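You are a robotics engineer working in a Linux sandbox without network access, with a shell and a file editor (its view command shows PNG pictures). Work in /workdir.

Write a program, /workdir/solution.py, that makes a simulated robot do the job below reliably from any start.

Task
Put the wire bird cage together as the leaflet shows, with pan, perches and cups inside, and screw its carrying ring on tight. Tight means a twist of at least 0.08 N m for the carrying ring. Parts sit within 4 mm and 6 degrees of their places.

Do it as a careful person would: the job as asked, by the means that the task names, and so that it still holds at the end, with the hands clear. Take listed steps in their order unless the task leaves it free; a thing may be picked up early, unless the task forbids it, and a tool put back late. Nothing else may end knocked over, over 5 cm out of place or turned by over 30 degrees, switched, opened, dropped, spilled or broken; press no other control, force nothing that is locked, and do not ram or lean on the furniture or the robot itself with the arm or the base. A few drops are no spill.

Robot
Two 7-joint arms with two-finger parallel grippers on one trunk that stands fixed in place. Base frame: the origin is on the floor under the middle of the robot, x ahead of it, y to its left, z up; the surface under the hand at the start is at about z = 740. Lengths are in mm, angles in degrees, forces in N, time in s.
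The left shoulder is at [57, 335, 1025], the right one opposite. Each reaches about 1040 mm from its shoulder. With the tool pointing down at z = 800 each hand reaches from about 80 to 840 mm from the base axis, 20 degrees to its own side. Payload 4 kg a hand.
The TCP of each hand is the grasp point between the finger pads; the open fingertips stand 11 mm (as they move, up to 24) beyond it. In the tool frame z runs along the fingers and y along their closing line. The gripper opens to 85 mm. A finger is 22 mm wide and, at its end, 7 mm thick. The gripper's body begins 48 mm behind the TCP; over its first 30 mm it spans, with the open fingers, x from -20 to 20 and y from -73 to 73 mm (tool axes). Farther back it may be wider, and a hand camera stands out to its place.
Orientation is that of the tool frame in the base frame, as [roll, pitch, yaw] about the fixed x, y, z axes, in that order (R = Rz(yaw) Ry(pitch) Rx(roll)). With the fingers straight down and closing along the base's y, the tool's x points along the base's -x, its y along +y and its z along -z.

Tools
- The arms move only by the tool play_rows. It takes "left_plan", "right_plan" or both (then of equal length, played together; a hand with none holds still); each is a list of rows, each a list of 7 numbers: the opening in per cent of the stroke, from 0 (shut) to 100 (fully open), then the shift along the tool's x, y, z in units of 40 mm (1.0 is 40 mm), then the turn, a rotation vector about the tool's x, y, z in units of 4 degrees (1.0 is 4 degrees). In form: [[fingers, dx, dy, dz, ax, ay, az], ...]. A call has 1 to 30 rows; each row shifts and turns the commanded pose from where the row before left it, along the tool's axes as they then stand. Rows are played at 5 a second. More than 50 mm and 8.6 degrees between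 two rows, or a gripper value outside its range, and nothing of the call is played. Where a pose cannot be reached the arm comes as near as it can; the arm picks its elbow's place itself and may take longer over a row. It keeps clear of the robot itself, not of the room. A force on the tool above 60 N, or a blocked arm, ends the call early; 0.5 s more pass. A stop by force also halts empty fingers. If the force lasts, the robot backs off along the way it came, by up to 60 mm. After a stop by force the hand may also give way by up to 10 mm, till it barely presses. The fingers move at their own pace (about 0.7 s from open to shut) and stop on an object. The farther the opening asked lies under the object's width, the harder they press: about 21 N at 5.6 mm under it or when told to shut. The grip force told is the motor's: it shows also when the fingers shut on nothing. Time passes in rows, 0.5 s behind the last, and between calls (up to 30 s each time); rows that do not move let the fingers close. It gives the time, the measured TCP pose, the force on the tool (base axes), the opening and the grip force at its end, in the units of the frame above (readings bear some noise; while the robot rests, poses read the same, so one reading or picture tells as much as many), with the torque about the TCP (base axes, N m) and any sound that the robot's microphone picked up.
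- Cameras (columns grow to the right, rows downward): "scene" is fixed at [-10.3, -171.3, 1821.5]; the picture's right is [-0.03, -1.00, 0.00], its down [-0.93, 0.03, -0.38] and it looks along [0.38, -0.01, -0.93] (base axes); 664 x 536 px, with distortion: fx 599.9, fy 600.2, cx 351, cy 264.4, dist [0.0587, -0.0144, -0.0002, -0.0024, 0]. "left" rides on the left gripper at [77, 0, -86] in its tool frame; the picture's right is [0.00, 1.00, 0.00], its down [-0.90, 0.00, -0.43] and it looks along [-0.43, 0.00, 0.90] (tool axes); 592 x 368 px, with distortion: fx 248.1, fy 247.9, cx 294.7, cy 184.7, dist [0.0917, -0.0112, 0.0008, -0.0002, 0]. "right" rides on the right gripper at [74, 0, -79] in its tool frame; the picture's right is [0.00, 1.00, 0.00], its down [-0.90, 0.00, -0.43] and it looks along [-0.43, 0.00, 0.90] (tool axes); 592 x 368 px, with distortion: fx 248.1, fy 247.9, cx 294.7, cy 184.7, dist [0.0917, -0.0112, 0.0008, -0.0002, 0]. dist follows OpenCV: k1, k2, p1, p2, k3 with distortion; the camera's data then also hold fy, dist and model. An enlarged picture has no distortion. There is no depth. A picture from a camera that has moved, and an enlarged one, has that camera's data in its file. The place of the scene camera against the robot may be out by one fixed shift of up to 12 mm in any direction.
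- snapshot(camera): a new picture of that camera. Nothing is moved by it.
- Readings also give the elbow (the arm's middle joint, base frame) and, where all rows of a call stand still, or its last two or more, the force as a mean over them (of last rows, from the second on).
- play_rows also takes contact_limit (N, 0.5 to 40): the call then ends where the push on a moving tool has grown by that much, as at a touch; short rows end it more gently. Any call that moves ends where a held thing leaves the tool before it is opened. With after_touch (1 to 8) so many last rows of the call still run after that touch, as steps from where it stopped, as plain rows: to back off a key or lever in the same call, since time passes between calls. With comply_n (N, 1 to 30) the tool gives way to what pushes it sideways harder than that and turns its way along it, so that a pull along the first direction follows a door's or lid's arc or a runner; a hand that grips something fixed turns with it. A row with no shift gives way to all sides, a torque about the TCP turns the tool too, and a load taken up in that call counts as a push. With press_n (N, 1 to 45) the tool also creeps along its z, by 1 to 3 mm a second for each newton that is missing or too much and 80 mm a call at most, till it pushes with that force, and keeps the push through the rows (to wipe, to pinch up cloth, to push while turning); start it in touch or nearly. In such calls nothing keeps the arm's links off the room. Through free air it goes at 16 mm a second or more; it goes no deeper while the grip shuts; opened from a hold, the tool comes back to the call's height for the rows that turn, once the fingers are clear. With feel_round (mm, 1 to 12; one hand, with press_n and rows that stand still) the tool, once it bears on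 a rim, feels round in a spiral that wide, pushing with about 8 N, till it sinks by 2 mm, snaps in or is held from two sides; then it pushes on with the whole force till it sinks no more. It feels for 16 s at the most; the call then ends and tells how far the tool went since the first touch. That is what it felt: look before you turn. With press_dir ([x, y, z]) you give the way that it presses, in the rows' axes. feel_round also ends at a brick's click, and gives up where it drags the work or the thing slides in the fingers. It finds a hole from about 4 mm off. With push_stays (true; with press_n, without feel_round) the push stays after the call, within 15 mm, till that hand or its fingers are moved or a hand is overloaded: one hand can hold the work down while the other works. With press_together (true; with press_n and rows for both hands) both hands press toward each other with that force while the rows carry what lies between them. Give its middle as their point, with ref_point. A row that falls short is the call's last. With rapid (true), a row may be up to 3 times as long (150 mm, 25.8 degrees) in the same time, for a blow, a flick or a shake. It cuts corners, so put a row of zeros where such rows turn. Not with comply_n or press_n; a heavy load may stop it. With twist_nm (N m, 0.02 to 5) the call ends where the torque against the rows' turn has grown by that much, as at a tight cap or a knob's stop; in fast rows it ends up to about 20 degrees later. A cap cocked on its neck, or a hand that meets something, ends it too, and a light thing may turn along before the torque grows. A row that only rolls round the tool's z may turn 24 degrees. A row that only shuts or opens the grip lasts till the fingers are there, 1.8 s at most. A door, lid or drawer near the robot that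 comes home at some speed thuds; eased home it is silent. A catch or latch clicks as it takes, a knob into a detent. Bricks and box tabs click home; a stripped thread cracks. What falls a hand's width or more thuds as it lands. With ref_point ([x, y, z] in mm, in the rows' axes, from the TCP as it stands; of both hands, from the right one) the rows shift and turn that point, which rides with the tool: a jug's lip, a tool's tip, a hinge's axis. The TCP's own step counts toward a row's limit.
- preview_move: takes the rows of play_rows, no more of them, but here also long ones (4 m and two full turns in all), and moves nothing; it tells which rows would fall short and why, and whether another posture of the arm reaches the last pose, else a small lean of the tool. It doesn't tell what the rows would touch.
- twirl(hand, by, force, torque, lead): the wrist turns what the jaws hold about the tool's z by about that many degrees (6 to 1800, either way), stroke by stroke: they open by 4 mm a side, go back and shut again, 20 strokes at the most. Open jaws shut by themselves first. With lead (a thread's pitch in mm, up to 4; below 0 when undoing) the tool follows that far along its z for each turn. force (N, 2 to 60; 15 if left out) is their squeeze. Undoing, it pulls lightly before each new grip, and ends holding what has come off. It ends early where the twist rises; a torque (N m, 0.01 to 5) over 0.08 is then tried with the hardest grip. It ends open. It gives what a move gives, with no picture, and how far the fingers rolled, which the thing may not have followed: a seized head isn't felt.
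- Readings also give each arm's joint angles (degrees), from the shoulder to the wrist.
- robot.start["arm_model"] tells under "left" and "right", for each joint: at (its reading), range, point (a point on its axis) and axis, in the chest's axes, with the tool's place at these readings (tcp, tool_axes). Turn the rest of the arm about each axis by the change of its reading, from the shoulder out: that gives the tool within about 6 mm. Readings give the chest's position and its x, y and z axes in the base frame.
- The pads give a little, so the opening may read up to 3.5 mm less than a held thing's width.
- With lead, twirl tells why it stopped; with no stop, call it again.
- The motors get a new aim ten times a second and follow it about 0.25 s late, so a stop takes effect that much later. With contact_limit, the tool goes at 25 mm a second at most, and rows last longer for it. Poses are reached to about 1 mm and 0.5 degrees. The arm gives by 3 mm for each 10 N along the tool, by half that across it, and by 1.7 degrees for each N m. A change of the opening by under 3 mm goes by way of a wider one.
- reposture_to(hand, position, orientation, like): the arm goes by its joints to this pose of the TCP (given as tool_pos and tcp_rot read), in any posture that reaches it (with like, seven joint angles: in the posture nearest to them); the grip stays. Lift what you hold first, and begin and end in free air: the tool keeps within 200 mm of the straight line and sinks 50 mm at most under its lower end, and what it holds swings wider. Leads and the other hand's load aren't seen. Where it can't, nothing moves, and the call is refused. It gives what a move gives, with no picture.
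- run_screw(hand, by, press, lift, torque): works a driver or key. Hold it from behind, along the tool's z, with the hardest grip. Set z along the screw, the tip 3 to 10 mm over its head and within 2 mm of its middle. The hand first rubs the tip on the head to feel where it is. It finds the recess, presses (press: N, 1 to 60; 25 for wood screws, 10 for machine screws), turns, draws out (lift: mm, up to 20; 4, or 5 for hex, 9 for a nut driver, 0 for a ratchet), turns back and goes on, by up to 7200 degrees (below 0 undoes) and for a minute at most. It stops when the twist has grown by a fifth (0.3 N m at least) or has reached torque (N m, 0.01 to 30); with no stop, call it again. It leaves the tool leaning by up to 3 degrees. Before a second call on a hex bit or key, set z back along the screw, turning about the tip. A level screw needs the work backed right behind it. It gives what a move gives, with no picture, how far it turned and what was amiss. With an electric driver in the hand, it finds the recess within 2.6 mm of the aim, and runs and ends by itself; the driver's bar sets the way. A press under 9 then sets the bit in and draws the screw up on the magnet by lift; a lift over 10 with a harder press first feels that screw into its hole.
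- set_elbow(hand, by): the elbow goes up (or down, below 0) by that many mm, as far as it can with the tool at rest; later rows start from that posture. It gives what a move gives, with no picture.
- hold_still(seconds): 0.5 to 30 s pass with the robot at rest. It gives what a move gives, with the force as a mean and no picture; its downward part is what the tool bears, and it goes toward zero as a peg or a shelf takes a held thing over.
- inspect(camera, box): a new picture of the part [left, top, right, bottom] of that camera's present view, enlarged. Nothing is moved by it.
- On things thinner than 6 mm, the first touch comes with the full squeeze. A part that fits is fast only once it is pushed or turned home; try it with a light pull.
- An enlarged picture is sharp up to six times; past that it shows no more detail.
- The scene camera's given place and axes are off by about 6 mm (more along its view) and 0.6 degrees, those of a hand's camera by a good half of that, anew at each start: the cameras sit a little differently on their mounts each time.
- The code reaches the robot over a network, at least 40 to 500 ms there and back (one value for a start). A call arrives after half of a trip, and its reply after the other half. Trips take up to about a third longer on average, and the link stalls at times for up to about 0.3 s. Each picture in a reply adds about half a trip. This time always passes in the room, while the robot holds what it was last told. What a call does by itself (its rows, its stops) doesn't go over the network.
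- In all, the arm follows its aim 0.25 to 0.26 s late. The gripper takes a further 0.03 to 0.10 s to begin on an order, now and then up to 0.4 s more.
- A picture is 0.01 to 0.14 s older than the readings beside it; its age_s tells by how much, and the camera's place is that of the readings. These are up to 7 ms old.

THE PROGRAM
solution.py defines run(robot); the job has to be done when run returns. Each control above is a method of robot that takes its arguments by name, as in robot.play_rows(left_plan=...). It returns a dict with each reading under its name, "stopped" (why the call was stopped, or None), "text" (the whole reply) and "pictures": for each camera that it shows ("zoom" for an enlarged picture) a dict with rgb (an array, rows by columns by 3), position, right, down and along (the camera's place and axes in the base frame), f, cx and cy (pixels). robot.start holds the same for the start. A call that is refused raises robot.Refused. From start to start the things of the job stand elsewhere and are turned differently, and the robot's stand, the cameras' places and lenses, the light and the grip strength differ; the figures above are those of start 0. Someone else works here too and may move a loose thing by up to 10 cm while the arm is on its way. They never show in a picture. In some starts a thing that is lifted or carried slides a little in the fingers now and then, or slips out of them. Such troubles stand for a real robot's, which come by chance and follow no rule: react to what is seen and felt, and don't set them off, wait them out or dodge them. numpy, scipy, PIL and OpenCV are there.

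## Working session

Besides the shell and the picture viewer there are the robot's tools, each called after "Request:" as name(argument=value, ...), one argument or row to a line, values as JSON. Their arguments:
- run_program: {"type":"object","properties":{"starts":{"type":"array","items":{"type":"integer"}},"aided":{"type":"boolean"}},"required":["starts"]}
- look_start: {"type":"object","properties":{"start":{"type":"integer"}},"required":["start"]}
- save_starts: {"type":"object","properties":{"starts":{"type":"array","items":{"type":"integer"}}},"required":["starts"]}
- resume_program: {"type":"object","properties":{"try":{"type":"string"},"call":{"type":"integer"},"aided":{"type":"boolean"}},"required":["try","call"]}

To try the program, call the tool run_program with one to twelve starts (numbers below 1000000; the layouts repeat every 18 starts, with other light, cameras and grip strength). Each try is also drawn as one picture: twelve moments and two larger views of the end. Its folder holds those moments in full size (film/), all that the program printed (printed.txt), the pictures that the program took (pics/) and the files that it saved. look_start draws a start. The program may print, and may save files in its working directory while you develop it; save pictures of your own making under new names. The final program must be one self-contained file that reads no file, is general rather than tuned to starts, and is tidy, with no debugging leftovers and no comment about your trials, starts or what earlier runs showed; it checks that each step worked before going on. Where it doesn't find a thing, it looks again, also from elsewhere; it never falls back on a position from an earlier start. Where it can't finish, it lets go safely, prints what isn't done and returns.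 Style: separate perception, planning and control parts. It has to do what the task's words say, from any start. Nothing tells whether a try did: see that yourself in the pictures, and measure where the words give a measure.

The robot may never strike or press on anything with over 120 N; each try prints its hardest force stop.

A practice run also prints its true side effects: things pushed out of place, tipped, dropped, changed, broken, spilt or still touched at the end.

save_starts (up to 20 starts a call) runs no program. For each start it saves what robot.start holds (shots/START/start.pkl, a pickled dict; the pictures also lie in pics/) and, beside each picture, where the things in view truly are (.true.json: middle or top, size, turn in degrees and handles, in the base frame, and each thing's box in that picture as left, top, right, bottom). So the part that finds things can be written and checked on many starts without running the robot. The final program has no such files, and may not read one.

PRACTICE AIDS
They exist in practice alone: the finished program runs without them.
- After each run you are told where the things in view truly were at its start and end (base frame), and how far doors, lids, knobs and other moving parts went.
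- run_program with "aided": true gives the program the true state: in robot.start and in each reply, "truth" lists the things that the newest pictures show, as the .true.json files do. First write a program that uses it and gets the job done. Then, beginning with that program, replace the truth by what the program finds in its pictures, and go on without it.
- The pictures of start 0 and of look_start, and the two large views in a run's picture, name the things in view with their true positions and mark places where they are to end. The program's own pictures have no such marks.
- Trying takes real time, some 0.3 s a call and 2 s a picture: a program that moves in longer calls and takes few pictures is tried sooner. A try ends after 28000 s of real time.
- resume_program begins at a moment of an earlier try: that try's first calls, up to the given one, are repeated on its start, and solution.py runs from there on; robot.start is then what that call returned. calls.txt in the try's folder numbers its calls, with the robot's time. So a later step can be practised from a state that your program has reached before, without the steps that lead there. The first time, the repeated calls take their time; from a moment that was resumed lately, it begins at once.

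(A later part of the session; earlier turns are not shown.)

```bash
cd /workdir; ls; wc -l src/*.py; ls runs/037_start154; head -c 9000 runs/037_start154/log.txt
```

```text
dev
old
pics
runs
shots
solution.py
src
start0
view
    89 src/a_geometry.py
   297 src/b_shapes.py
   214 src/c_fitting.py
   189 src/d_spotting.py
   292 src/e_planning.py
   244 src/f_control.py
   288 src/g_cell.py
   180 src/h_choosing.py
   470 src/i_job.py
  2263 total
calls.txt
film
film.png
fits
log.txt
pics
printed.txt
solution.py
views
>> calibrate cpu 1
1  inspect {'camera': 'left', 'box': [122, 156, 463, 368]}   
  fit 0 PADS q=1.00 n=246 [ 494.96  222.93 1043.15] yaw 179.98 lean 179.83 moved [ 1.74  2.03 -2.95 -0.   -0.17  0.02] ['v000_c1l']
## calibrated True
>> calibrate cpu 1
2  inspect {'camera': 'right', 'box': [127, 155, 469, 368]}   
  fit 1 PADS q=1.00 n=237 [ 516.4  -167.38 1029.48] yaw 179.96 lean 179.89 moved [ 0.9  -2.38  1.52  0.09 -0.07  0.04] ['v001_c2r']
## calibrated True
>> survey cpu 1
3  preview_move {'left_plan': 25}   every row is in reach
4 7.1 play_rows {'left_plan': 25}  l [419.7, 280.4, 1089.4] [179.9, -0.2, 0.0] F[-0.5, 0.4, 0.0] M[-0.03, -0.03, 0.0] gap 85.1 J[-4, 8, -14, 91, 2, 82, -10]  left joints allow a turn about the tool's z of: [190.0, -170.0]
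5  inspect {'camera': 'left', 'box': [0, 0, 592, 368]}   
6  preview_move {'left_plan': 7}   every row is in reach
7 10.1 play_rows {'left_plan': 7}  l [569.1, 239.9, 1089.9] [-180.0, -32.9, 0.0] F[-0.5, -0.8, -0.1] M[-0.01, 0.05, 0.01] gap 85.1 J[2, 8, -14, 100, 16, 42, -25]  left joints allow a turn about the tool's z of: [240.0, -150.0]
8  inspect {'camera': 'left', 'box': [0, 0, 592, 368]}   
9  preview_move {'right_plan': 25}   every row is in reach
10 16.7 play_rows {'right_plan': 25}  r [419.4, -139.5, 1089.2] [-179.8, -0.1, 0.0] F[0.4, -0.4, 0.6] M[-0.01, 0.01, 0.0] gap 85.4 J[21, 13, -9, 84, 2, 83, -30]  right joints allow a turn about the tool's z of: [150.0, -260.0]
11  inspect {'camera': 'right', 'box': [0, 0, 592, 368]}   
12  preview_move {'right_plan': 7}   every row is in reach
13 19.6 play_rows {'right_plan': 7}  r [549.3, -139.9, 1089.5] [-179.9, -33.2, -0.1] F[0.4, -0.5, 0.4] M[-0.01, -0.03, 0.0] gap 85.4 J[25, 10, -6, 97, 24, 47, -44]  right joints allow a turn about the tool's z of: [140.0, -230.0]
14  inspect {'camera': 'right', 'box': [0, 0, 592, 368]}   
15  preview_move {'right_plan': 12}   every row is in reach
16 23.8 play_rows {'right_plan': 12}  r [549.5, -560.1, 1089.4] [-179.9, -33.2, -0.1] F[0.0, -0.1, 0.6] M[0.03, 0.02, -0.02] gap 85.4 J[-34, 13, 3, 94, -26, 49, 49]  right joints allow a turn about the tool's z of: [230.0, -200.0]
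17  inspect {'camera': 'right', 'box': [0, 0, 592, 368]}   
18  preview_move {'right_plan': 7}   every row is in reach
19 26.8 play_rows {'right_plan': 7}  r [419.5, -560.5, 1089.5] [179.9, -0.1, -0.2] F[0.5, -0.5, 0.2] M[-0.01, -0.02, -0.04] gap 85.4 J[-28, 16, 7, 80, -2, 84, 35]  right joints allow a turn about the tool's z of: [220.0, -150.0]
20  inspect {'camera': 'right', 'box': [0, 0, 592, 368]}   
  fit 2 LEAFLET q=0.81 n=869 [ 761.4  -197.71  737.57] yaw -99.76 lean 0.26 moved [ 2.98 -1.04  2.57 -0.25 -0.05 -0.65] ['v002_c5l', 'v003_c8l', 'v004_c11r', 'v005_c14r', 'v006_c17r', 'v007_c20r']
  fit 3 BASE q=0.85 n=1707 [ 382.52 -171.31  741.46] yaw 101.33 lean 0.10 moved [ 0.09 -1.    1.5  -0.09  0.04 -0.47] ['v002_c5l', 'v003_c8l', 'v004_c11r', 'v005_c14r', 'v006_c17r', 'v007_c20r']
  fit 4 RACK q=0.80 n=1758 [431.08 142.   741.76] yaw -85.91 lean 0.46 moved [ 1.79  0.12  0.19  0.45 -0.11  0.1 ] ['v002_c5l', 'v003_c8l', 'v004_c11r', 'v005_c14r', 'v006_c17r', 'v007_c20r']
>> take_stock cpu 18
21  preview_move {'left_plan': 10}   every row is in reach
22 46.8 play_rows {'left_plan': 10}  l [521.9, 207.0, 1063.7] [-180.0, 6.5, 36.0] F[-0.1, 0.0, 0.2] M[0.01, 0.0, -0.02] gap 85.1 J[6, 27, -10, 69, 0, 89, -51]  left joints allow a turn about the tool's z of: [270.0, -140.0]
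23  inspect {'camera': 'left', 'box': [141, 168, 327, 283]}   
24  inspect {'camera': 'left', 'box': [155, 115, 377, 253]}   
25  inspect {'camera': 'left', 'box': [176, 67, 414, 215]}   
26  inspect {'camera': 'left', 'box': [203, 9, 465, 172]}   
27  inspect {'camera': 'left', 'box': [244, 175, 369, 253]}   
28  inspect {'camera': 'left', 'box': [265, 185, 385, 260]}   
29  preview_move {'left_plan': 12}   every row is in reach
30 53.4 play_rows {'left_plan': 12}  l [488.7, 78.5, 1078.9] [179.9, -1.1, -35.9] F[-0.4, 0.1, 0.8] M[-0.01, 0.0, -0.01] gap 85.1 J[14, 28, -28, 68, 12, 87, -4]  left joints allow a turn about the tool's z of: [210.0, -190.0]
31  inspect {'camera': 'left', 'box': [216, 188, 410, 308]}   
32  inspect {'camera': 'left', 'box': [158, 142, 379, 279]}   
33  inspect {'camera': 'left', 'box': [111, 102, 348, 249]}   
34  inspect {'camera': 'left', 'box': [66, 60, 313, 214]}   
35  inspect {'camera': 'left', 'box': [275, 135, 416, 223]}   
36  inspect {'camera': 'left', 'box': [293, 118, 441, 210]}   
  fit 5 DOOR_WALL q=0.85 n=1200 [313.72 168.82 750.94] yaw -86.04 lean 4.42 moved [-0.1  -0.17  1.14  0.13  0.13 -0.12] ['v008_c23l', 'v014_c31l']
  fit 6 ? q=0.95 n=249 [313.75 168.8  751.28] yaw -86.01 lean 4.49 moved [ 0.01  0.    0.34 -0.07 -0.02  0.03] ['v008_c23l', 'v014_c31l']
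  fit 7 ? q=0.91 n=249 [313.7  168.8  751.36] yaw 93.99 lean 4.51 moved [-0.01  0.05  0.41  0.09  0.03  0.03] ['v008_c23l', 'v014_c31l']
  fit 8 RINGED_WALL q=0.83 n=1200 [388.04 174.21 750.7 ] yaw -86.18 lean 5.81 moved [-0.17 -0.59  0.27 -1.26  0.21 -0.25] ['v009_c24l', 'v015_c32l']
  fit 9 ? q=0.76 n=201 [387.56 174.08 750.17] yaw -86.14 lean 5.74 moved [ 0.09 -0.44 -0.58  0.07 -0.02  0.04] ['v009_c24l', 'v015_c32l']
  fit 10 ? q=0.26 n=192 [387.87 174.11 750.64] yaw 93.82 lean 5.79 moved [-0.08  0.17 -0.08 -0.02 -0.01 -0.  ] ['v009_c24l', 'v015_c32l']
  fit 11 LONG_WALL q=0.75 n=1200 [483.   180.78 751.21] yaw -86.00 lean 4.48 moved [ 0.04 -0.78  0.02  0.07  0.15 -0.08] ['v010_c25l', 'v016_c33l']
  fit 12 ? q=0.89 n=76 [483.3  180.76 751.61] yaw -85.94 lean 4.49 moved [ 0.04  0.26  0.42 -0.01  0.01  0.07] ['v010_c25l', 'v016_c33l']
  fit 13 ? q=0.40 n=75 [485.46 180.98 750.74] yaw 93.98 lean 4.71 moved [ 0.03 -2.5  -0.28  0.23  0.01 -0.02] ['v010_c25l', 'v016_c33l']
  fit 14 LONG_WALL q=0.72 n=1200 [547.01 181.64 754.75] yaw -85.93 lean 6.91 moved [ 3.76 -7.18  2.49 -2.36 -0.12 -0.04] ['v011_c26l', 'v017_c34l']
  fit 15 LONG_WALL q=0.72 n=1200 [546.1  194.17 754.92] yaw -85.90 lean 6.93 moved [ 0.76 -0.05  0.22 -0.02 -0.09  0.03] ['v011_c26l', 'v017_c34l']
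  fit 16 LONG_WALL q=0.71 n=1200 [548.12 166.26 754.91] yaw -85.90 lean 6.92 moved [ 2.1   0.    0.1   0.   -0.23  0.01] ['v011_c26l', 'v017_c34l']
  fit 17 LONG_WALL q=0.69 n=1200 [545.49 202.51 754.86] yaw -85.93 lean 6.93 moved [ 5.71 -0.07  0.19 -0.03  0.23  0.03] ['v011_c26l', 'v017_c34l']
  fit 18 LONG_WALL q=0.69 n=1200 [549.01 153.89 754.86] yaw -85.93 lean 6.91 moved [ 1.17  0.03  0.    0.01 -0.14 -0.01] ['v011_c26l', 'v017_c34l']
  fit 19 ? q=0.48 n=66 [547.56 181.59 754.78] yaw -85.97 lean 6.96 moved [ 0.08  0.54  0.1  -0.05  0.02 -0.03] ['v011_c26l', 'v017_c34l']
  fit 20 ? q=0.66 n=59 [548.04 181.41 754.4 ] yaw 94.05 lean 7.02 moved [-0.29 -1.04 -0.22  0.11 -0.02 -0.02] ['v011_c26l', 'v017_c34l']
  fit 21 PERCH q=0.85 n=383 [356.76  64.25 765.19] yaw -85.99 lean 90.04 moved [ 0.3  -0.07 -0.51 -0.41 -0.08  0.  ] ['v012_c27l', 'v018_c35l']
  fit 22 PERCH q=0.88 n=376 [359.86  21.34 765.31] yaw -85.97 lean 90.09 moved [ 0.32 -0.04 -0.54 -0.37 -0.06  0.  ] ['v013_c28l', 'v019_c36l']
  fit 23 ROOF q=0.90 n=1417 [ 499.36 -444.92  750.51] yaw 89.91 lean 0.13 moved [-0.15  0.21 -0.2  -0.03 -0.12 -1.19] ['v002_c5l', 'v003_c8l', 'v004_c11r', 'v005_c14r', 'v006_c17r', 'v007_c20r']
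  fit 24 PAN q=0.88 n=257 [ 325.82 -435.77  748.4 ] yaw 90.00 lean 0.76 moved [ 0.54 -0.61 -1.56 -0.1   0.76 -0.71] ['v002_c5l', 'v003_c8l', 'v004_c11r', 'v005_c14r', 'v006_c17r', 'v007_c20r']
>> search cup    cpu 39
>> examine cup  cpu 43
37  preview_move {'right_plan': 9}   every row is in reach
38 83.6 play_rows {'right_plan': 9}  r [572.0, -625.0, 907.3] [-179.7, 6.4, 48.0] F[0.4, 0.2, -0.3] M[-0.02, -0.02, 0.03] gap 85.4 J[-28, 46, -4, 63, 9, 74, 71]  right joints allow a turn about the tool's z of: [280.0, -120.0]
39  inspect {'camera': 'right', 'box': [214, 135, 376, 236]}   
40  preview_move {'right_plan': 11}   every row is in reach
41 87.6 play_rows {'right_plan': 11}  r [509.1, -594.4, 898.4] [179.8, 14.6, 107.7] F[0.2, -0.3, -0.4] M[-0.02, -0.02, 0.0] gap 85.4 J[-34, 32, -15, 96, 27, 46, 112]  right joints allow a turn about the tool's z of: [360.0, -90.0]
42  inspect {'camera': 'right', 'box': [215, 134, 377, 235]}   
  fit 25 CUP q=0.79 n=582 [ 535.03 -667.08  742.26] yaw -13.82 lean 0.65 moved [ 0.42  0.77 -1.08  0.65 -0.09 -0.  ] ['v020_c39r', 'v021_c42r']
  fit 26 CUP q=0.78 n=580 [ 535.05 -667.06  742.29] yaw 2.97 lean 0.67 moved [ 0.08 -0.06 -2.    0.59 -0.32  0.  ] ['v020_c39r', 'v021_c42r']
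  fit 27 CUP q=0.46 n=555 [ 522.88 -683.74  753.77] yaw 143.59 lean 60.38 moved [-0.13 -2.21 -1.64 -4.66  2.78  0.01] ['v020_c39r', 'v021_c42r']
  fit 28 CUP q=0.44 n=557 [ 529.7  -687.69  753.64] yaw 166.95 lean 62.39 moved [-0.49 -0.5  -1.2  -2.65  3.09  0.01] ['v020_c39r', 'v021_c42r']
  fit 29 CUP q=0.36 n=552 [ 535.74 -687.13  754.38] yaw -179.76 lean 60.49 moved [ 0.16 -3.25 -2.24 -4.51 -0.58 -0.  ] ['v020_c39r', 'v021_c42r']
>> search cup    cpu 46
>> examine cup  cpu 49
43  preview_move {'right_plan': 8}   ev
```

```bash
cd /workdir; cat src/c_fitting.py src/d_spotting.py
```

```text
# ----------------------------------------------------------------------------
# Perception: fitting a shape's outline to pictures
# ----------------------------------------------------------------------------

class View:
    """A picture without distortion and the frame of its camera (x right, y down, z ahead).

    `screens` are the (pose, shape) pairs of the hands, which hide what lies behind them.
    """

    def __init__(self, picture, pose, screens=()):
        self.rgb, self.focal = picture["rgb"], picture["f"]
        self.centre = np.array([picture["cx"], picture["cy"]]) - 0.5
        self.size = np.array(self.rgb.shape[1::-1])
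        self.pose, self.eye, self.screens = pose, pose[:3, 3], list(screens)

    @cached_property
    def smooth(self):
        return cv2.GaussianBlur(self.rgb.astype(np.float32), (0, 0), 0.8)

    def project(self, points):
        """Pixels and depths of points."""
        local = carry(inverse(self.pose), points)
        depth = np.maximum(local[..., 2], 1e-3)
        return local[..., :2] / depth[..., None] * self.focal + self.centre, depth

    def ray(self, pixels):
        flat = (np.asarray(pixels, float) - self.centre) / self.focal
        return unit(np.concatenate([flat, np.ones_like(flat[..., :1])], -1) @ self.pose[:3, :3].T)

    def at_height(self, pixels, height):
        ray = self.ray(pixels)
        return self.eye + ray * (height - self.eye[2]) / np.minimum(ray[..., 2:], -1e-3)

    def shows(self, points, others=()):
        """Which points are inside the picture and hidden neither by a hand nor by `others`."""
        pixels, depth = self.project(points)
        seen = (depth > 30) & np.all((pixels > 3) & (pixels < self.size - 4), axis=-1)
        for pose, shape in [*self.screens, *others]:
            back = inverse(pose)
            seen[seen] = ~shape.hides(carry(back, points[seen]), carry(back, self.eye))
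        return seen


class Trace:
    """The outline of a shape at a pose in one view, with the edge strength across it."""

    MOST_POINTS = 600

    def __init__(self, view, shape, pose, others=()):
        self.view = view
        eye = carry(inverse(pose), view.eye)
        spacing = np.clip(4 * np.linalg.norm(eye - shape.middle) / view.focal, 0.5, 5)
        points, tangents, radii = shape.outline(eye, spacing)
        pixels, depth = view.project(carry(pose, points))
        run = view.project(carry(pose, points + 0.2 * tangents))[0] - pixels
        broadside = np.linalg.norm(run, axis=1) * depth / view.focal > 0.04
        keep = np.flatnonzero(view.shows(carry(pose, points), others) & broadside)
        if len(keep) > self.MOST_POINTS:
            keep = keep[np.linspace(0, len(keep) - 1, self.MOST_POINTS).astype(int)]
        self.points, self.pixels, self.along = points[keep], pixels[keep], unit(run[keep])
        self.across = self.along[:, ::-1] * [1, -1]
        self.scale = view.focal / depth[keep]
        self.half_width = radii[keep] * self.scale
        self.trust, self.found = np.zeros(len(keep)), self.pixels

    def __len__(self):
        return len(self.points)

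    def strength(self, reach):
        """Edge strength (0 to 1) at whole-pixel offsets from -reach to reach across each point."""
        wire = np.where(self.half_width > 0, np.hypot(self.half_width, 0.8), 0)[:, None]

        def slope(offsets):
            rise = 0
            for along, side in itertools.product((-1.5, 0, 1.5), (-1, 1)):
                at = (self.pixels[:, None] + (offsets + 0.7 * side)[..., None] * self.across[:, None]
                      + along * self.along[:, None]).astype(np.float32)
                rise = rise + side * cv2.remap(self.view.smooth, at[..., 0], at[..., 1], cv2.INTER_LINEAR,
                                               borderMode=cv2.BORDER_REPLICATE)
            return np.linalg.norm(rise, axis=-1) / 3

        offsets = np.arange(-reach, reach + 1.0)
        value = slope(offsets - wire)
        if wire.any():
            value = np.sqrt(value * slope(offsets + wire))
        return value / (value + 25)

    def match(self, tolerance):
        """Finds the best edge within about `tolerance` mm of each point."""
        spread = np.maximum(tolerance * self.scale, 1.0)
        reach = int(np.ceil(2 * spread.max())) + 1
        value = self.strength(reach)
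        left, middle, right = value[:, :-2], value[:, 1:-1], value[:, 2:]
        offsets = np.arange(1 - reach, reach) + 0.5 * (right - left) / np.maximum(2 * middle - left - right, 1e-6)
        peak = (middle >= left) & (middle > right) & (middle > 0.2)
        merit = np.where(peak, middle * np.exp(-0.5 * np.minimum((offsets / spread[:, None]) ** 2, 50)), 0)
        rows, best = np.arange(len(self)), merit.argmax(1)
        self.trust = np.where(merit[rows, best] > 0.02, middle[rows, best], 0)
        self.found = self.pixels + np.where(self.trust > 0, offsets[rows, best], 0)[:, None] * self.across

    def misfit(self, pose):
        """How far (px) each point lies from its matched edge at that pose."""
        return ((self.view.project(carry(pose, self.points))[0] - self.found) * self.across).sum(1)

    def on_edge(self, pose):
        """Which points lie on their edges, given that the camera's aim may be a tenth of a degree off."""
        sways = np.radians(list(itertools.product((0, -0.05, 0.05, -0.1, 0.1), repeat=2))) * self.view.focal
        close = (self.trust > 0) & (abs(self.misfit(pose) - sways @ self.across.T) < np.maximum(0.45 * self.scale, 0.9))
        return close[close.sum(1).argmax()]

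    def rates(self, pose):
        """Pixels across the outline for a small twist of the shape."""
        relative = inverse(self.view.pose) @ pose
        local = carry(relative, self.points)
        flat = local[:, :2] / local[:, 2:]
        pull = np.c_[self.across, -(self.across * flat).sum(1)] * self.view.focal / local[:, 2:] @ relative[:3, :3]
        return np.c_[pull, np.radians(np.cross(self.points, pull))]


@dataclass
class Fit:
    """Where a shape was found. `quality` is the share of its outline that lies on edges."""
    pose: np.ndarray
    quality: float = 0.0
    traces: list = field(default_factory=list)

    def merit(self, points):
        """The quality, less where fewer than that many points of the outline are in view."""
        return self.quality * min((1 + sum(map(len, self.traces))) / (1 + points), 1)


def leeway(spread, about=SAME):
    """The twists by which a shape may be off: `spread` (three shifts, three turns) in its frame `about`."""
    axes = about[:3, :3]
    swing = np.radians(np.cross(about[:3, 3], axes.T).T)
    return np.block([[axes, swing], [np.zeros((3, 3)), axes]]) * np.maximum(spread, 1e-3)


def trace_all(views, shape, pose, others=()):
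    traces = (Trace(view, shape, pose, others) for view in views)
    return [trace for trace in traces if len(trace) >= 8]


def search(traces, pose, play):
    """The pose with the strongest outline within the leeway `play` of the given one."""
    random = np.random.default_rng(0)
    rates = [trace.rates(pose) @ play for trace in traces]
    reaches = [int(np.clip(2.5 * np.linalg.norm(rate, axis=1).max(), 4, 150)) for rate in rates]
    profiles = [trace.strength(reach).astype(np.float32) for trace, reach in zip(traces, reaches)]
    profiles = [profile - cv2.blur(profile, (41, 1)) * 0.7 for profile in profiles]
    in_mm = np.vstack([rate / trace.scale[:, None] for rate, trace in zip(rates, traces)])
    stiffness = in_mm.T @ in_mm / len(in_mm)
    tries = np.vstack([np.zeros(6), random.normal(size=(2000, 6))])
    for blur in np.geomspace(max(0.22 * np.sqrt(np.trace(stiffness)), 0.3), 0.2, 7):
        score = -0.003 * (tries ** 2).sum(1)
        for trace, rate, reach, profile in zip(traces, rates, reaches, profiles):
            soft = cv2.GaussianBlur(profile, (0, 1), max(blur * np.median(trace.scale), 0.5))
            rows = np.arange(0, len(trace), 2)
            columns = np.clip(np.rint(tries @ rate[rows].T).astype(int) + reach, 0, 2 * reach)
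            score = score + soft[rows, columns].sum(1) * 2 / len(in_mm)
        best = tries[np.argsort(-score)[:80]]
        jitter = np.linalg.cholesky(np.linalg.inv(stiffness / blur ** 2 + 4 * np.eye(6)))
        tries = np.vstack([best, np.repeat(best, 8, 0) + 0.6 * random.normal(size=(640, 6)) @ jitter.T])
    return pose @ from_twist(play @ best[0])


def adjust(traces, pose, guess, play, tolerance):
    """Robust least squares on matched traces, held loosely to the guess."""
    for softening in (2, 1, 1):
        normal, pull = np.eye(6), -np.linalg.solve(play, to_twist(inverse(guess) @ pose))
        for trace in traces:
            misfit, rate = trace.misfit(pose), trace.rates(pose) @ play
            outlying = misfit / np.maximum(0.5 * tolerance * trace.scale, 0.6) / softening
            weight = trace.trust / (0.25 + (0.15 * trace.scale) ** 2) / (1 + outlying ** 2) * min(1, 150 / len(trace))
            normal = normal + rate.T @ (rate * weight[:, None])
            pull = pull - rate.T @ (misfit * weight)
        pose = pose @ from_twist(play @ np.linalg.solve(normal, pull))
    return pose


def locate(views, shape, guess, play, others=()):
    """Finds a shape within the leeway `play` of a guess. `others` are (pose, shape) pairs that may hide it."""
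    if shape in (CUP, PERCH):
        play = np.diag([1, 1, 1, 1, 1, 0.01]) @ play    # their spin does not show
    pose = guess
    for share in (1, 0.3):
        traces = trace_all(views, shape, pose, others)
        if not traces:
            return Fit(guess)
        pose = search(traces, pose, play * share)
    for tolerance in (0.8, 0.5, 0.35):
        traces = trace_all(views, shape, pose, others)
        if not traces:
            return Fit(guess)
        for trace in traces:
            trace.match(tolerance)
        pose = adjust(traces, pose, guess, play, tolerance)
    return Fit(pose, np.concatenate([trace.on_edge(pose) for trace in traces]).mean(), traces)


def count_bars(views, shape, fit, play, others):
    """Corrects the fit of a wall, which is nearly as good a bar or two further on: only the wall's ends tell."""
    def ends(fit):
        hits = [trace.on_edge(fit.pose)[abs(trace.points[:, 0]) > shape.high[0] - 10] for trace in fit.traces]
        return sum(map(np.sum, hits)) / (10 + sum(map(len, hits)))

    if shape.fittings is None or ends(fit) > 0.72:
        return fit
    further = max((locate(views, shape, fit.pose @ shift(bars * BAR_PITCH), play, others) for bars in (-1, 1, -2, 2)),
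                  key=ends)
    return further if ends(further) > ends(fit) + 0.15 else fit



# ----------------------------------------------------------------------------
# Perception: spotting a shape anywhere on the table
# ----------------------------------------------------------------------------

BEARINGS, STRETCHES = 8, 8
SIGHTLINES = unit([way for way in itertools.product(range(-2, 3), repeat=3) if max(map(abs, way)) == 2])
SMALL = 50.0    # things within this radius show as round spots
FLAT = 15.0     # things may lie on what is lower than this


@lru_cache(maxsize=None)
def sketch(shape, sightline, count=72):
    """Columns of `count` points of a shape's outline and then of their directions, as seen along a sightline."""
    eye = shape.middle + 450 * SIGHTLINES[sightline]
    points, tangents, _ = shape.outline(eye, (shape.high - shape.low).max() / 100, roughly=True)
    keep = np.flatnonzero(abs(tangents @ SIGHTLINES[sightline]) < 0.95)
    keep = keep[np.linspace(0, len(keep) - 1, count).astype(int)]
    return np.vstack([points[keep], tangents[keep]]).T.astype(np.float32)


class EdgeMap:
    """The edges of a view by direction, without those of the hands and of the `known` (pose, shape) pairs."""

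    def __init__(self, view, known, table):
        self.view, self.scale, self.levels = view, view.focal / (1.1 * (view.eye[2] - table)), {}
        across, down = (cv2.Sobel(view.smooth, -1, *order, scale=1 / 8) for order in ((1, 0), (0, 1)))
        doubled = ((across + 1j * down) ** 2).sum(-1)
        slope = np.sqrt(abs(doubled))
        strength = slope ** 2 / (slope ** 2 + (3 + 0.05 * cv2.blur(view.smooth.mean(-1), (25, 25))) ** 2)
        self.open = np.zeros(strength.shape, np.uint8)
        self.open[2:-2, 2:-2] = 1
        solids = [(pose, solid) for pose, shape in view.screens for solid in shape.boxes]
        solids += [(pose, solid) for pose, shape in known for solid in shape.bulk
                   if solid[1, 2] > FLAT or lean(pose) > 20]
        for pose, (low, high) in solids:
            pixels, depth = view.project(carry(pose, list(itertools.product(*zip(low - 2, high + 2)))))
            if depth.min() > 5:
                cv2.fillConvexPoly(self.open, cv2.convexHull(pixels.astype(np.int32)), 0)
        self.planes = [self.open * strength * np.maximum(-np.cos(np.angle(doubled) - 2 * np.pi * k / BEARINGS), 0) ** 2
                       for k in range(BEARINGS)]

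    def level(self, tolerance):
        """How much more than by chance there is an edge within `tolerance` mm of each pixel."""
        if tolerance not in self.levels:
            size, wide = 2 * round(tolerance * self.scale) + 1, (round((8 * tolerance + 20) * self.scale),) * 2
            share = cv2.blur(self.open.astype(np.float32), wide) + 1e-3
            near = (self.open * cv2.blur(cv2.dilate(plane.astype(np.float32), np.ones((size, size))), (3, 3))
                    for plane in self.planes)
            self.levels[tolerance] = np.array([self.open * (plane - cv2.blur(plane, wide) / share) for plane in near])
        return self.levels[tolerance]

    def roundness(self, points):
        """For each point, how well edges of all directions gather about it, and whether it is in view."""
        pixels, _ = self.view.project(points)
        column, row = np.clip(pixels + 0.5, 0, self.view.size - 1).astype(int).T
        return np.array([np.sort(self.level(16)[:, row, column], axis=0)[:3].mean(0), self.open[row, column]])

    def tally(self, shape, poses, tolerance):
        """For each pose and stretch of the shape's outline, its support and the share of it that is in view."""
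        view, result = self.view, np.zeros((2, len(poses), STRETCHES), np.float32)
        middles = poses[:, :3, :3] @ shape.middle + poses[:, :3, 3]
        pixels, depth = view.project(middles)
        border = 0.7 * shape.radius * self.scale
        inside = np.flatnonzero(np.all((pixels > -border) & (pixels < view.size + border), axis=1) & (depth > 100))
        outward = np.einsum("ni,nij->nj", view.eye - middles[inside], poses[inside, :3, :3])
        sightlines = (outward @ SIGHTLINES.T).argmax(1)
        for sightline in np.unique(sightlines):
            rows = inside[sightlines == sightline]
            relative = (inverse(view.pose) @ poses[rows]).astype(np.float32)
            points, tangents = np.split(relative[:, :3, :3] @ sketch(shape, sightline), 2, axis=2)
            points = points + relative[:, :3, 3:]
            flat = points[:, :2] / np.maximum(points[:, 2:], 1)
            run = tangents[:, :2] - flat * tangents[:, 2:]
            bearing = np.rint(np.arctan2(run[:, 1], run[:, 0]) * (BEARINGS / np.pi)).astype(int) % BEARINGS
            column, row = (np.clip(flat[:, k] * view.focal + float(view.centre[k] + 0.5), 0, view.size[k] - 1)
                           .astype(int) for k in (0, 1))
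            for total, values in zip(result, (self.level(tolerance)[bearing, row, column], self.open[row, column])):
                total[rows] = values.reshape(len(rows), STRETCHES, -1).mean(2)
        return result


def wall_rests(shape):
    """Flat on its back, or propped up by its fittings."""
    propped = np.degrees(np.arctan2(shape.high[1] - WIRE, shape.fittings.middle[2]))
    return [(LYING, 360), (turn(X, propped - 90), 360)]


# The ways in which a shape may be tipped on the table, each with the yaw after which it looks the same again.
RESTS = {BASE: [(SAME, 180)], ROOF: [(SAME, 180)], PAN: [(SAME, 180)], RACK: [(SAME, 360)],
         LEAFLET: [(turn(Z, -135), 90)], PERCH: [(LYING, 180)],
         CUP: [(SAME, 1), (turn(X, 65), 360), (LYING, 360)],
         RING: [(SAME, 180), (turn(X, 106), 360), (turn(Y, 79), 360)],
         **{wall: wall_rests(wall) for wall in (LONG_WALL, RINGED_WALL, DOOR_WALL)}}


def lowest(shape, pose):
    """The height of a shape's lowest point."""
    return min([*(carry(pose, shape.lines[:, :3])[:, 2] - shape.lines[:, 6]), *carry(pose, shape.boxes)[..., 2].flat])


def resting(pose, aside, height, tilt, yaw):
    """The leeway of a thing that rests at about that pose."""
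    return leeway((aside, aside, height, tilt, tilt, yaw), frame(pose[:3, :3].T))


def roughly(shape, pose):
    """The leeway of a resting thing whose place is known to a few mm."""
    if shape.fittings and lean(pose) <= 20:
        return leeway((3, 3, 3, 2, 0.4, 2))
    tilt = 3 if lean(pose) > 20 else 2 if shape is ROOF else 0.3
    return resting(pose, 3, 3, tilt, max(np.degrees(3 / shape.radius), 2))


def distinct(shape, poses, scores, spacing, count):
    """Indices of the best poses that put the shape's corners `spacing` apart."""
    order = np.argsort(-scores)[:200 * count]
    corners = poses[order, :3, :3] @ shape.corners.T + poses[order, :3, 3:]
    chosen, left = [], np.ones(len(order), bool)
    while left.any() and len(chosen) < count:
        best = left.argmax()
        chosen.append(order[best])
        left &= np.linalg.norm(corners - corners[best], axis=1).mean(1) > spacing
    return chosen


def spot(views, shape, area, heights, known, count=1):
    """The likeliest poses of a shape that rests within an area (two corners) and between two heights."""
    maps = [EdgeMap(view, known, heights[0]) for view in views]
    step, random = np.clip(shape.radius / 9, 7, 22), np.random.default_rng(0)
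    ways = np.array([turn(Z, yaw) @ shift(*-carry(tipped, shape.middle)[:2], -lowest(shape, tipped)) @ tipped
                     for tipped, period in RESTS[shape]
                     for yaw in np.arange(0, period, np.degrees(1.3 * step / shape.radius))], np.float32)

    def poses_of(tries):
        """From rows of x, y, z, more yaw and the number of a way of lying."""
        poses = ways[tries[:, 4].astype(int)]
        flat = (poses[:, 0] + 1j * poses[:, 1]) * np.exp(1j * tries[:, 3:4])
        poses[:, 0], poses[:, 1] = flat.real, flat.imag
        poses[:, :3, 3] += tries[:, :3]
        return poses

    def roundness(places):
        support, seen = sum(edges.roundness(places + 18 * Z) for edges in maps)
        return support / (seen + 0.5)

    def scores(tries, tolerance):
        poses = poses_of(tries)
        support, seen = sum(edges.tally(shape, poses, tolerance) for edges in maps)
        stretches = support / (seen + 1.0)
        merit = stretches.mean(1) - 0.6 * stretches.std(1)
        return merit + 0.3 * roundness(tries[:, :3]) if shape.radius < SMALL else merit

    grid = np.meshgrid(*(np.arange(*ends, step) for ends in np.transpose(area)), np.mean(heights))
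    places = np.stack(grid, -1).reshape(-1, 3)
    if shape.radius < SMALL:
        places = places[np.argsort(-roundness(places))[:600]]
    tries = np.array([(*place, 0, way) for place in places for way in range(len(ways))], np.float32)
    tries = tries[distinct(shape, poses_of(tries), scores(tries, 0.7 * step), 2 * step, 120)]
    for tolerance in step * np.repeat([0.45, 0.25, 0.12], 2):
        near = np.repeat(tries[:, None], 50, 1)
        near[:, 1:] += random.normal(size=near[:, 1:].shape) * tolerance * [1, 1, 1, 1 / shape.radius, 0]
        near[..., 2] = np.clip(near[..., 2], *heights)
        merit = scores(near.reshape(-1, 5), tolerance).reshape(len(tries), -1)
        tries = near[np.arange(len(near)), merit.argmax(1)]
        tries = tries[distinct(shape, poses_of(tries), merit.max(1), step, max(count, int(0.7 * len(tries))))]
    poses = poses_of(tries[:count]).astype(float)
    return [frame(Rotation.from_matrix(pose[:3, :3]).as_matrix(), pose[:3, 3]) for pose in poses]


def recognise(views, shape, guesses, others):
    """The best fit of a shape near any of the guesses. A wall is also tried the other ways round."""
    def near(guess):
        play = roughly(shape, guess)
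        fit = count_bars(views, shape, locate(views, shape, guess, play, others), play, others)
        fit.quality = fit.merit(0.85 * sum(map(len, trace_all(views, shape, fit.pose))))
        return fit

    fit = max(map(near, guesses), key=lambda fit: fit.quality)
    if shape.fittings:
        if lean(fit.pose) > 45:
            fit = max(fit, near(fit.pose @ shift(z=WALL_HEIGHT) @ turn(Y, 180)), key=lambda fit: fit.quality)
        front, back = (locate(views, shape.fittings, fit.pose @ turn(Z, yaw), leeway([0.4] * 3 + [0.1] * 3), others)
                       for yaw in (0, 180))
        if back.quality > front.quality + 0.15:
            fit.pose = fit.pose @ turn(Z, 180)
        if max(front.quality, back.quality) < 0.4:
            fit.quality = 0
    return fit
```

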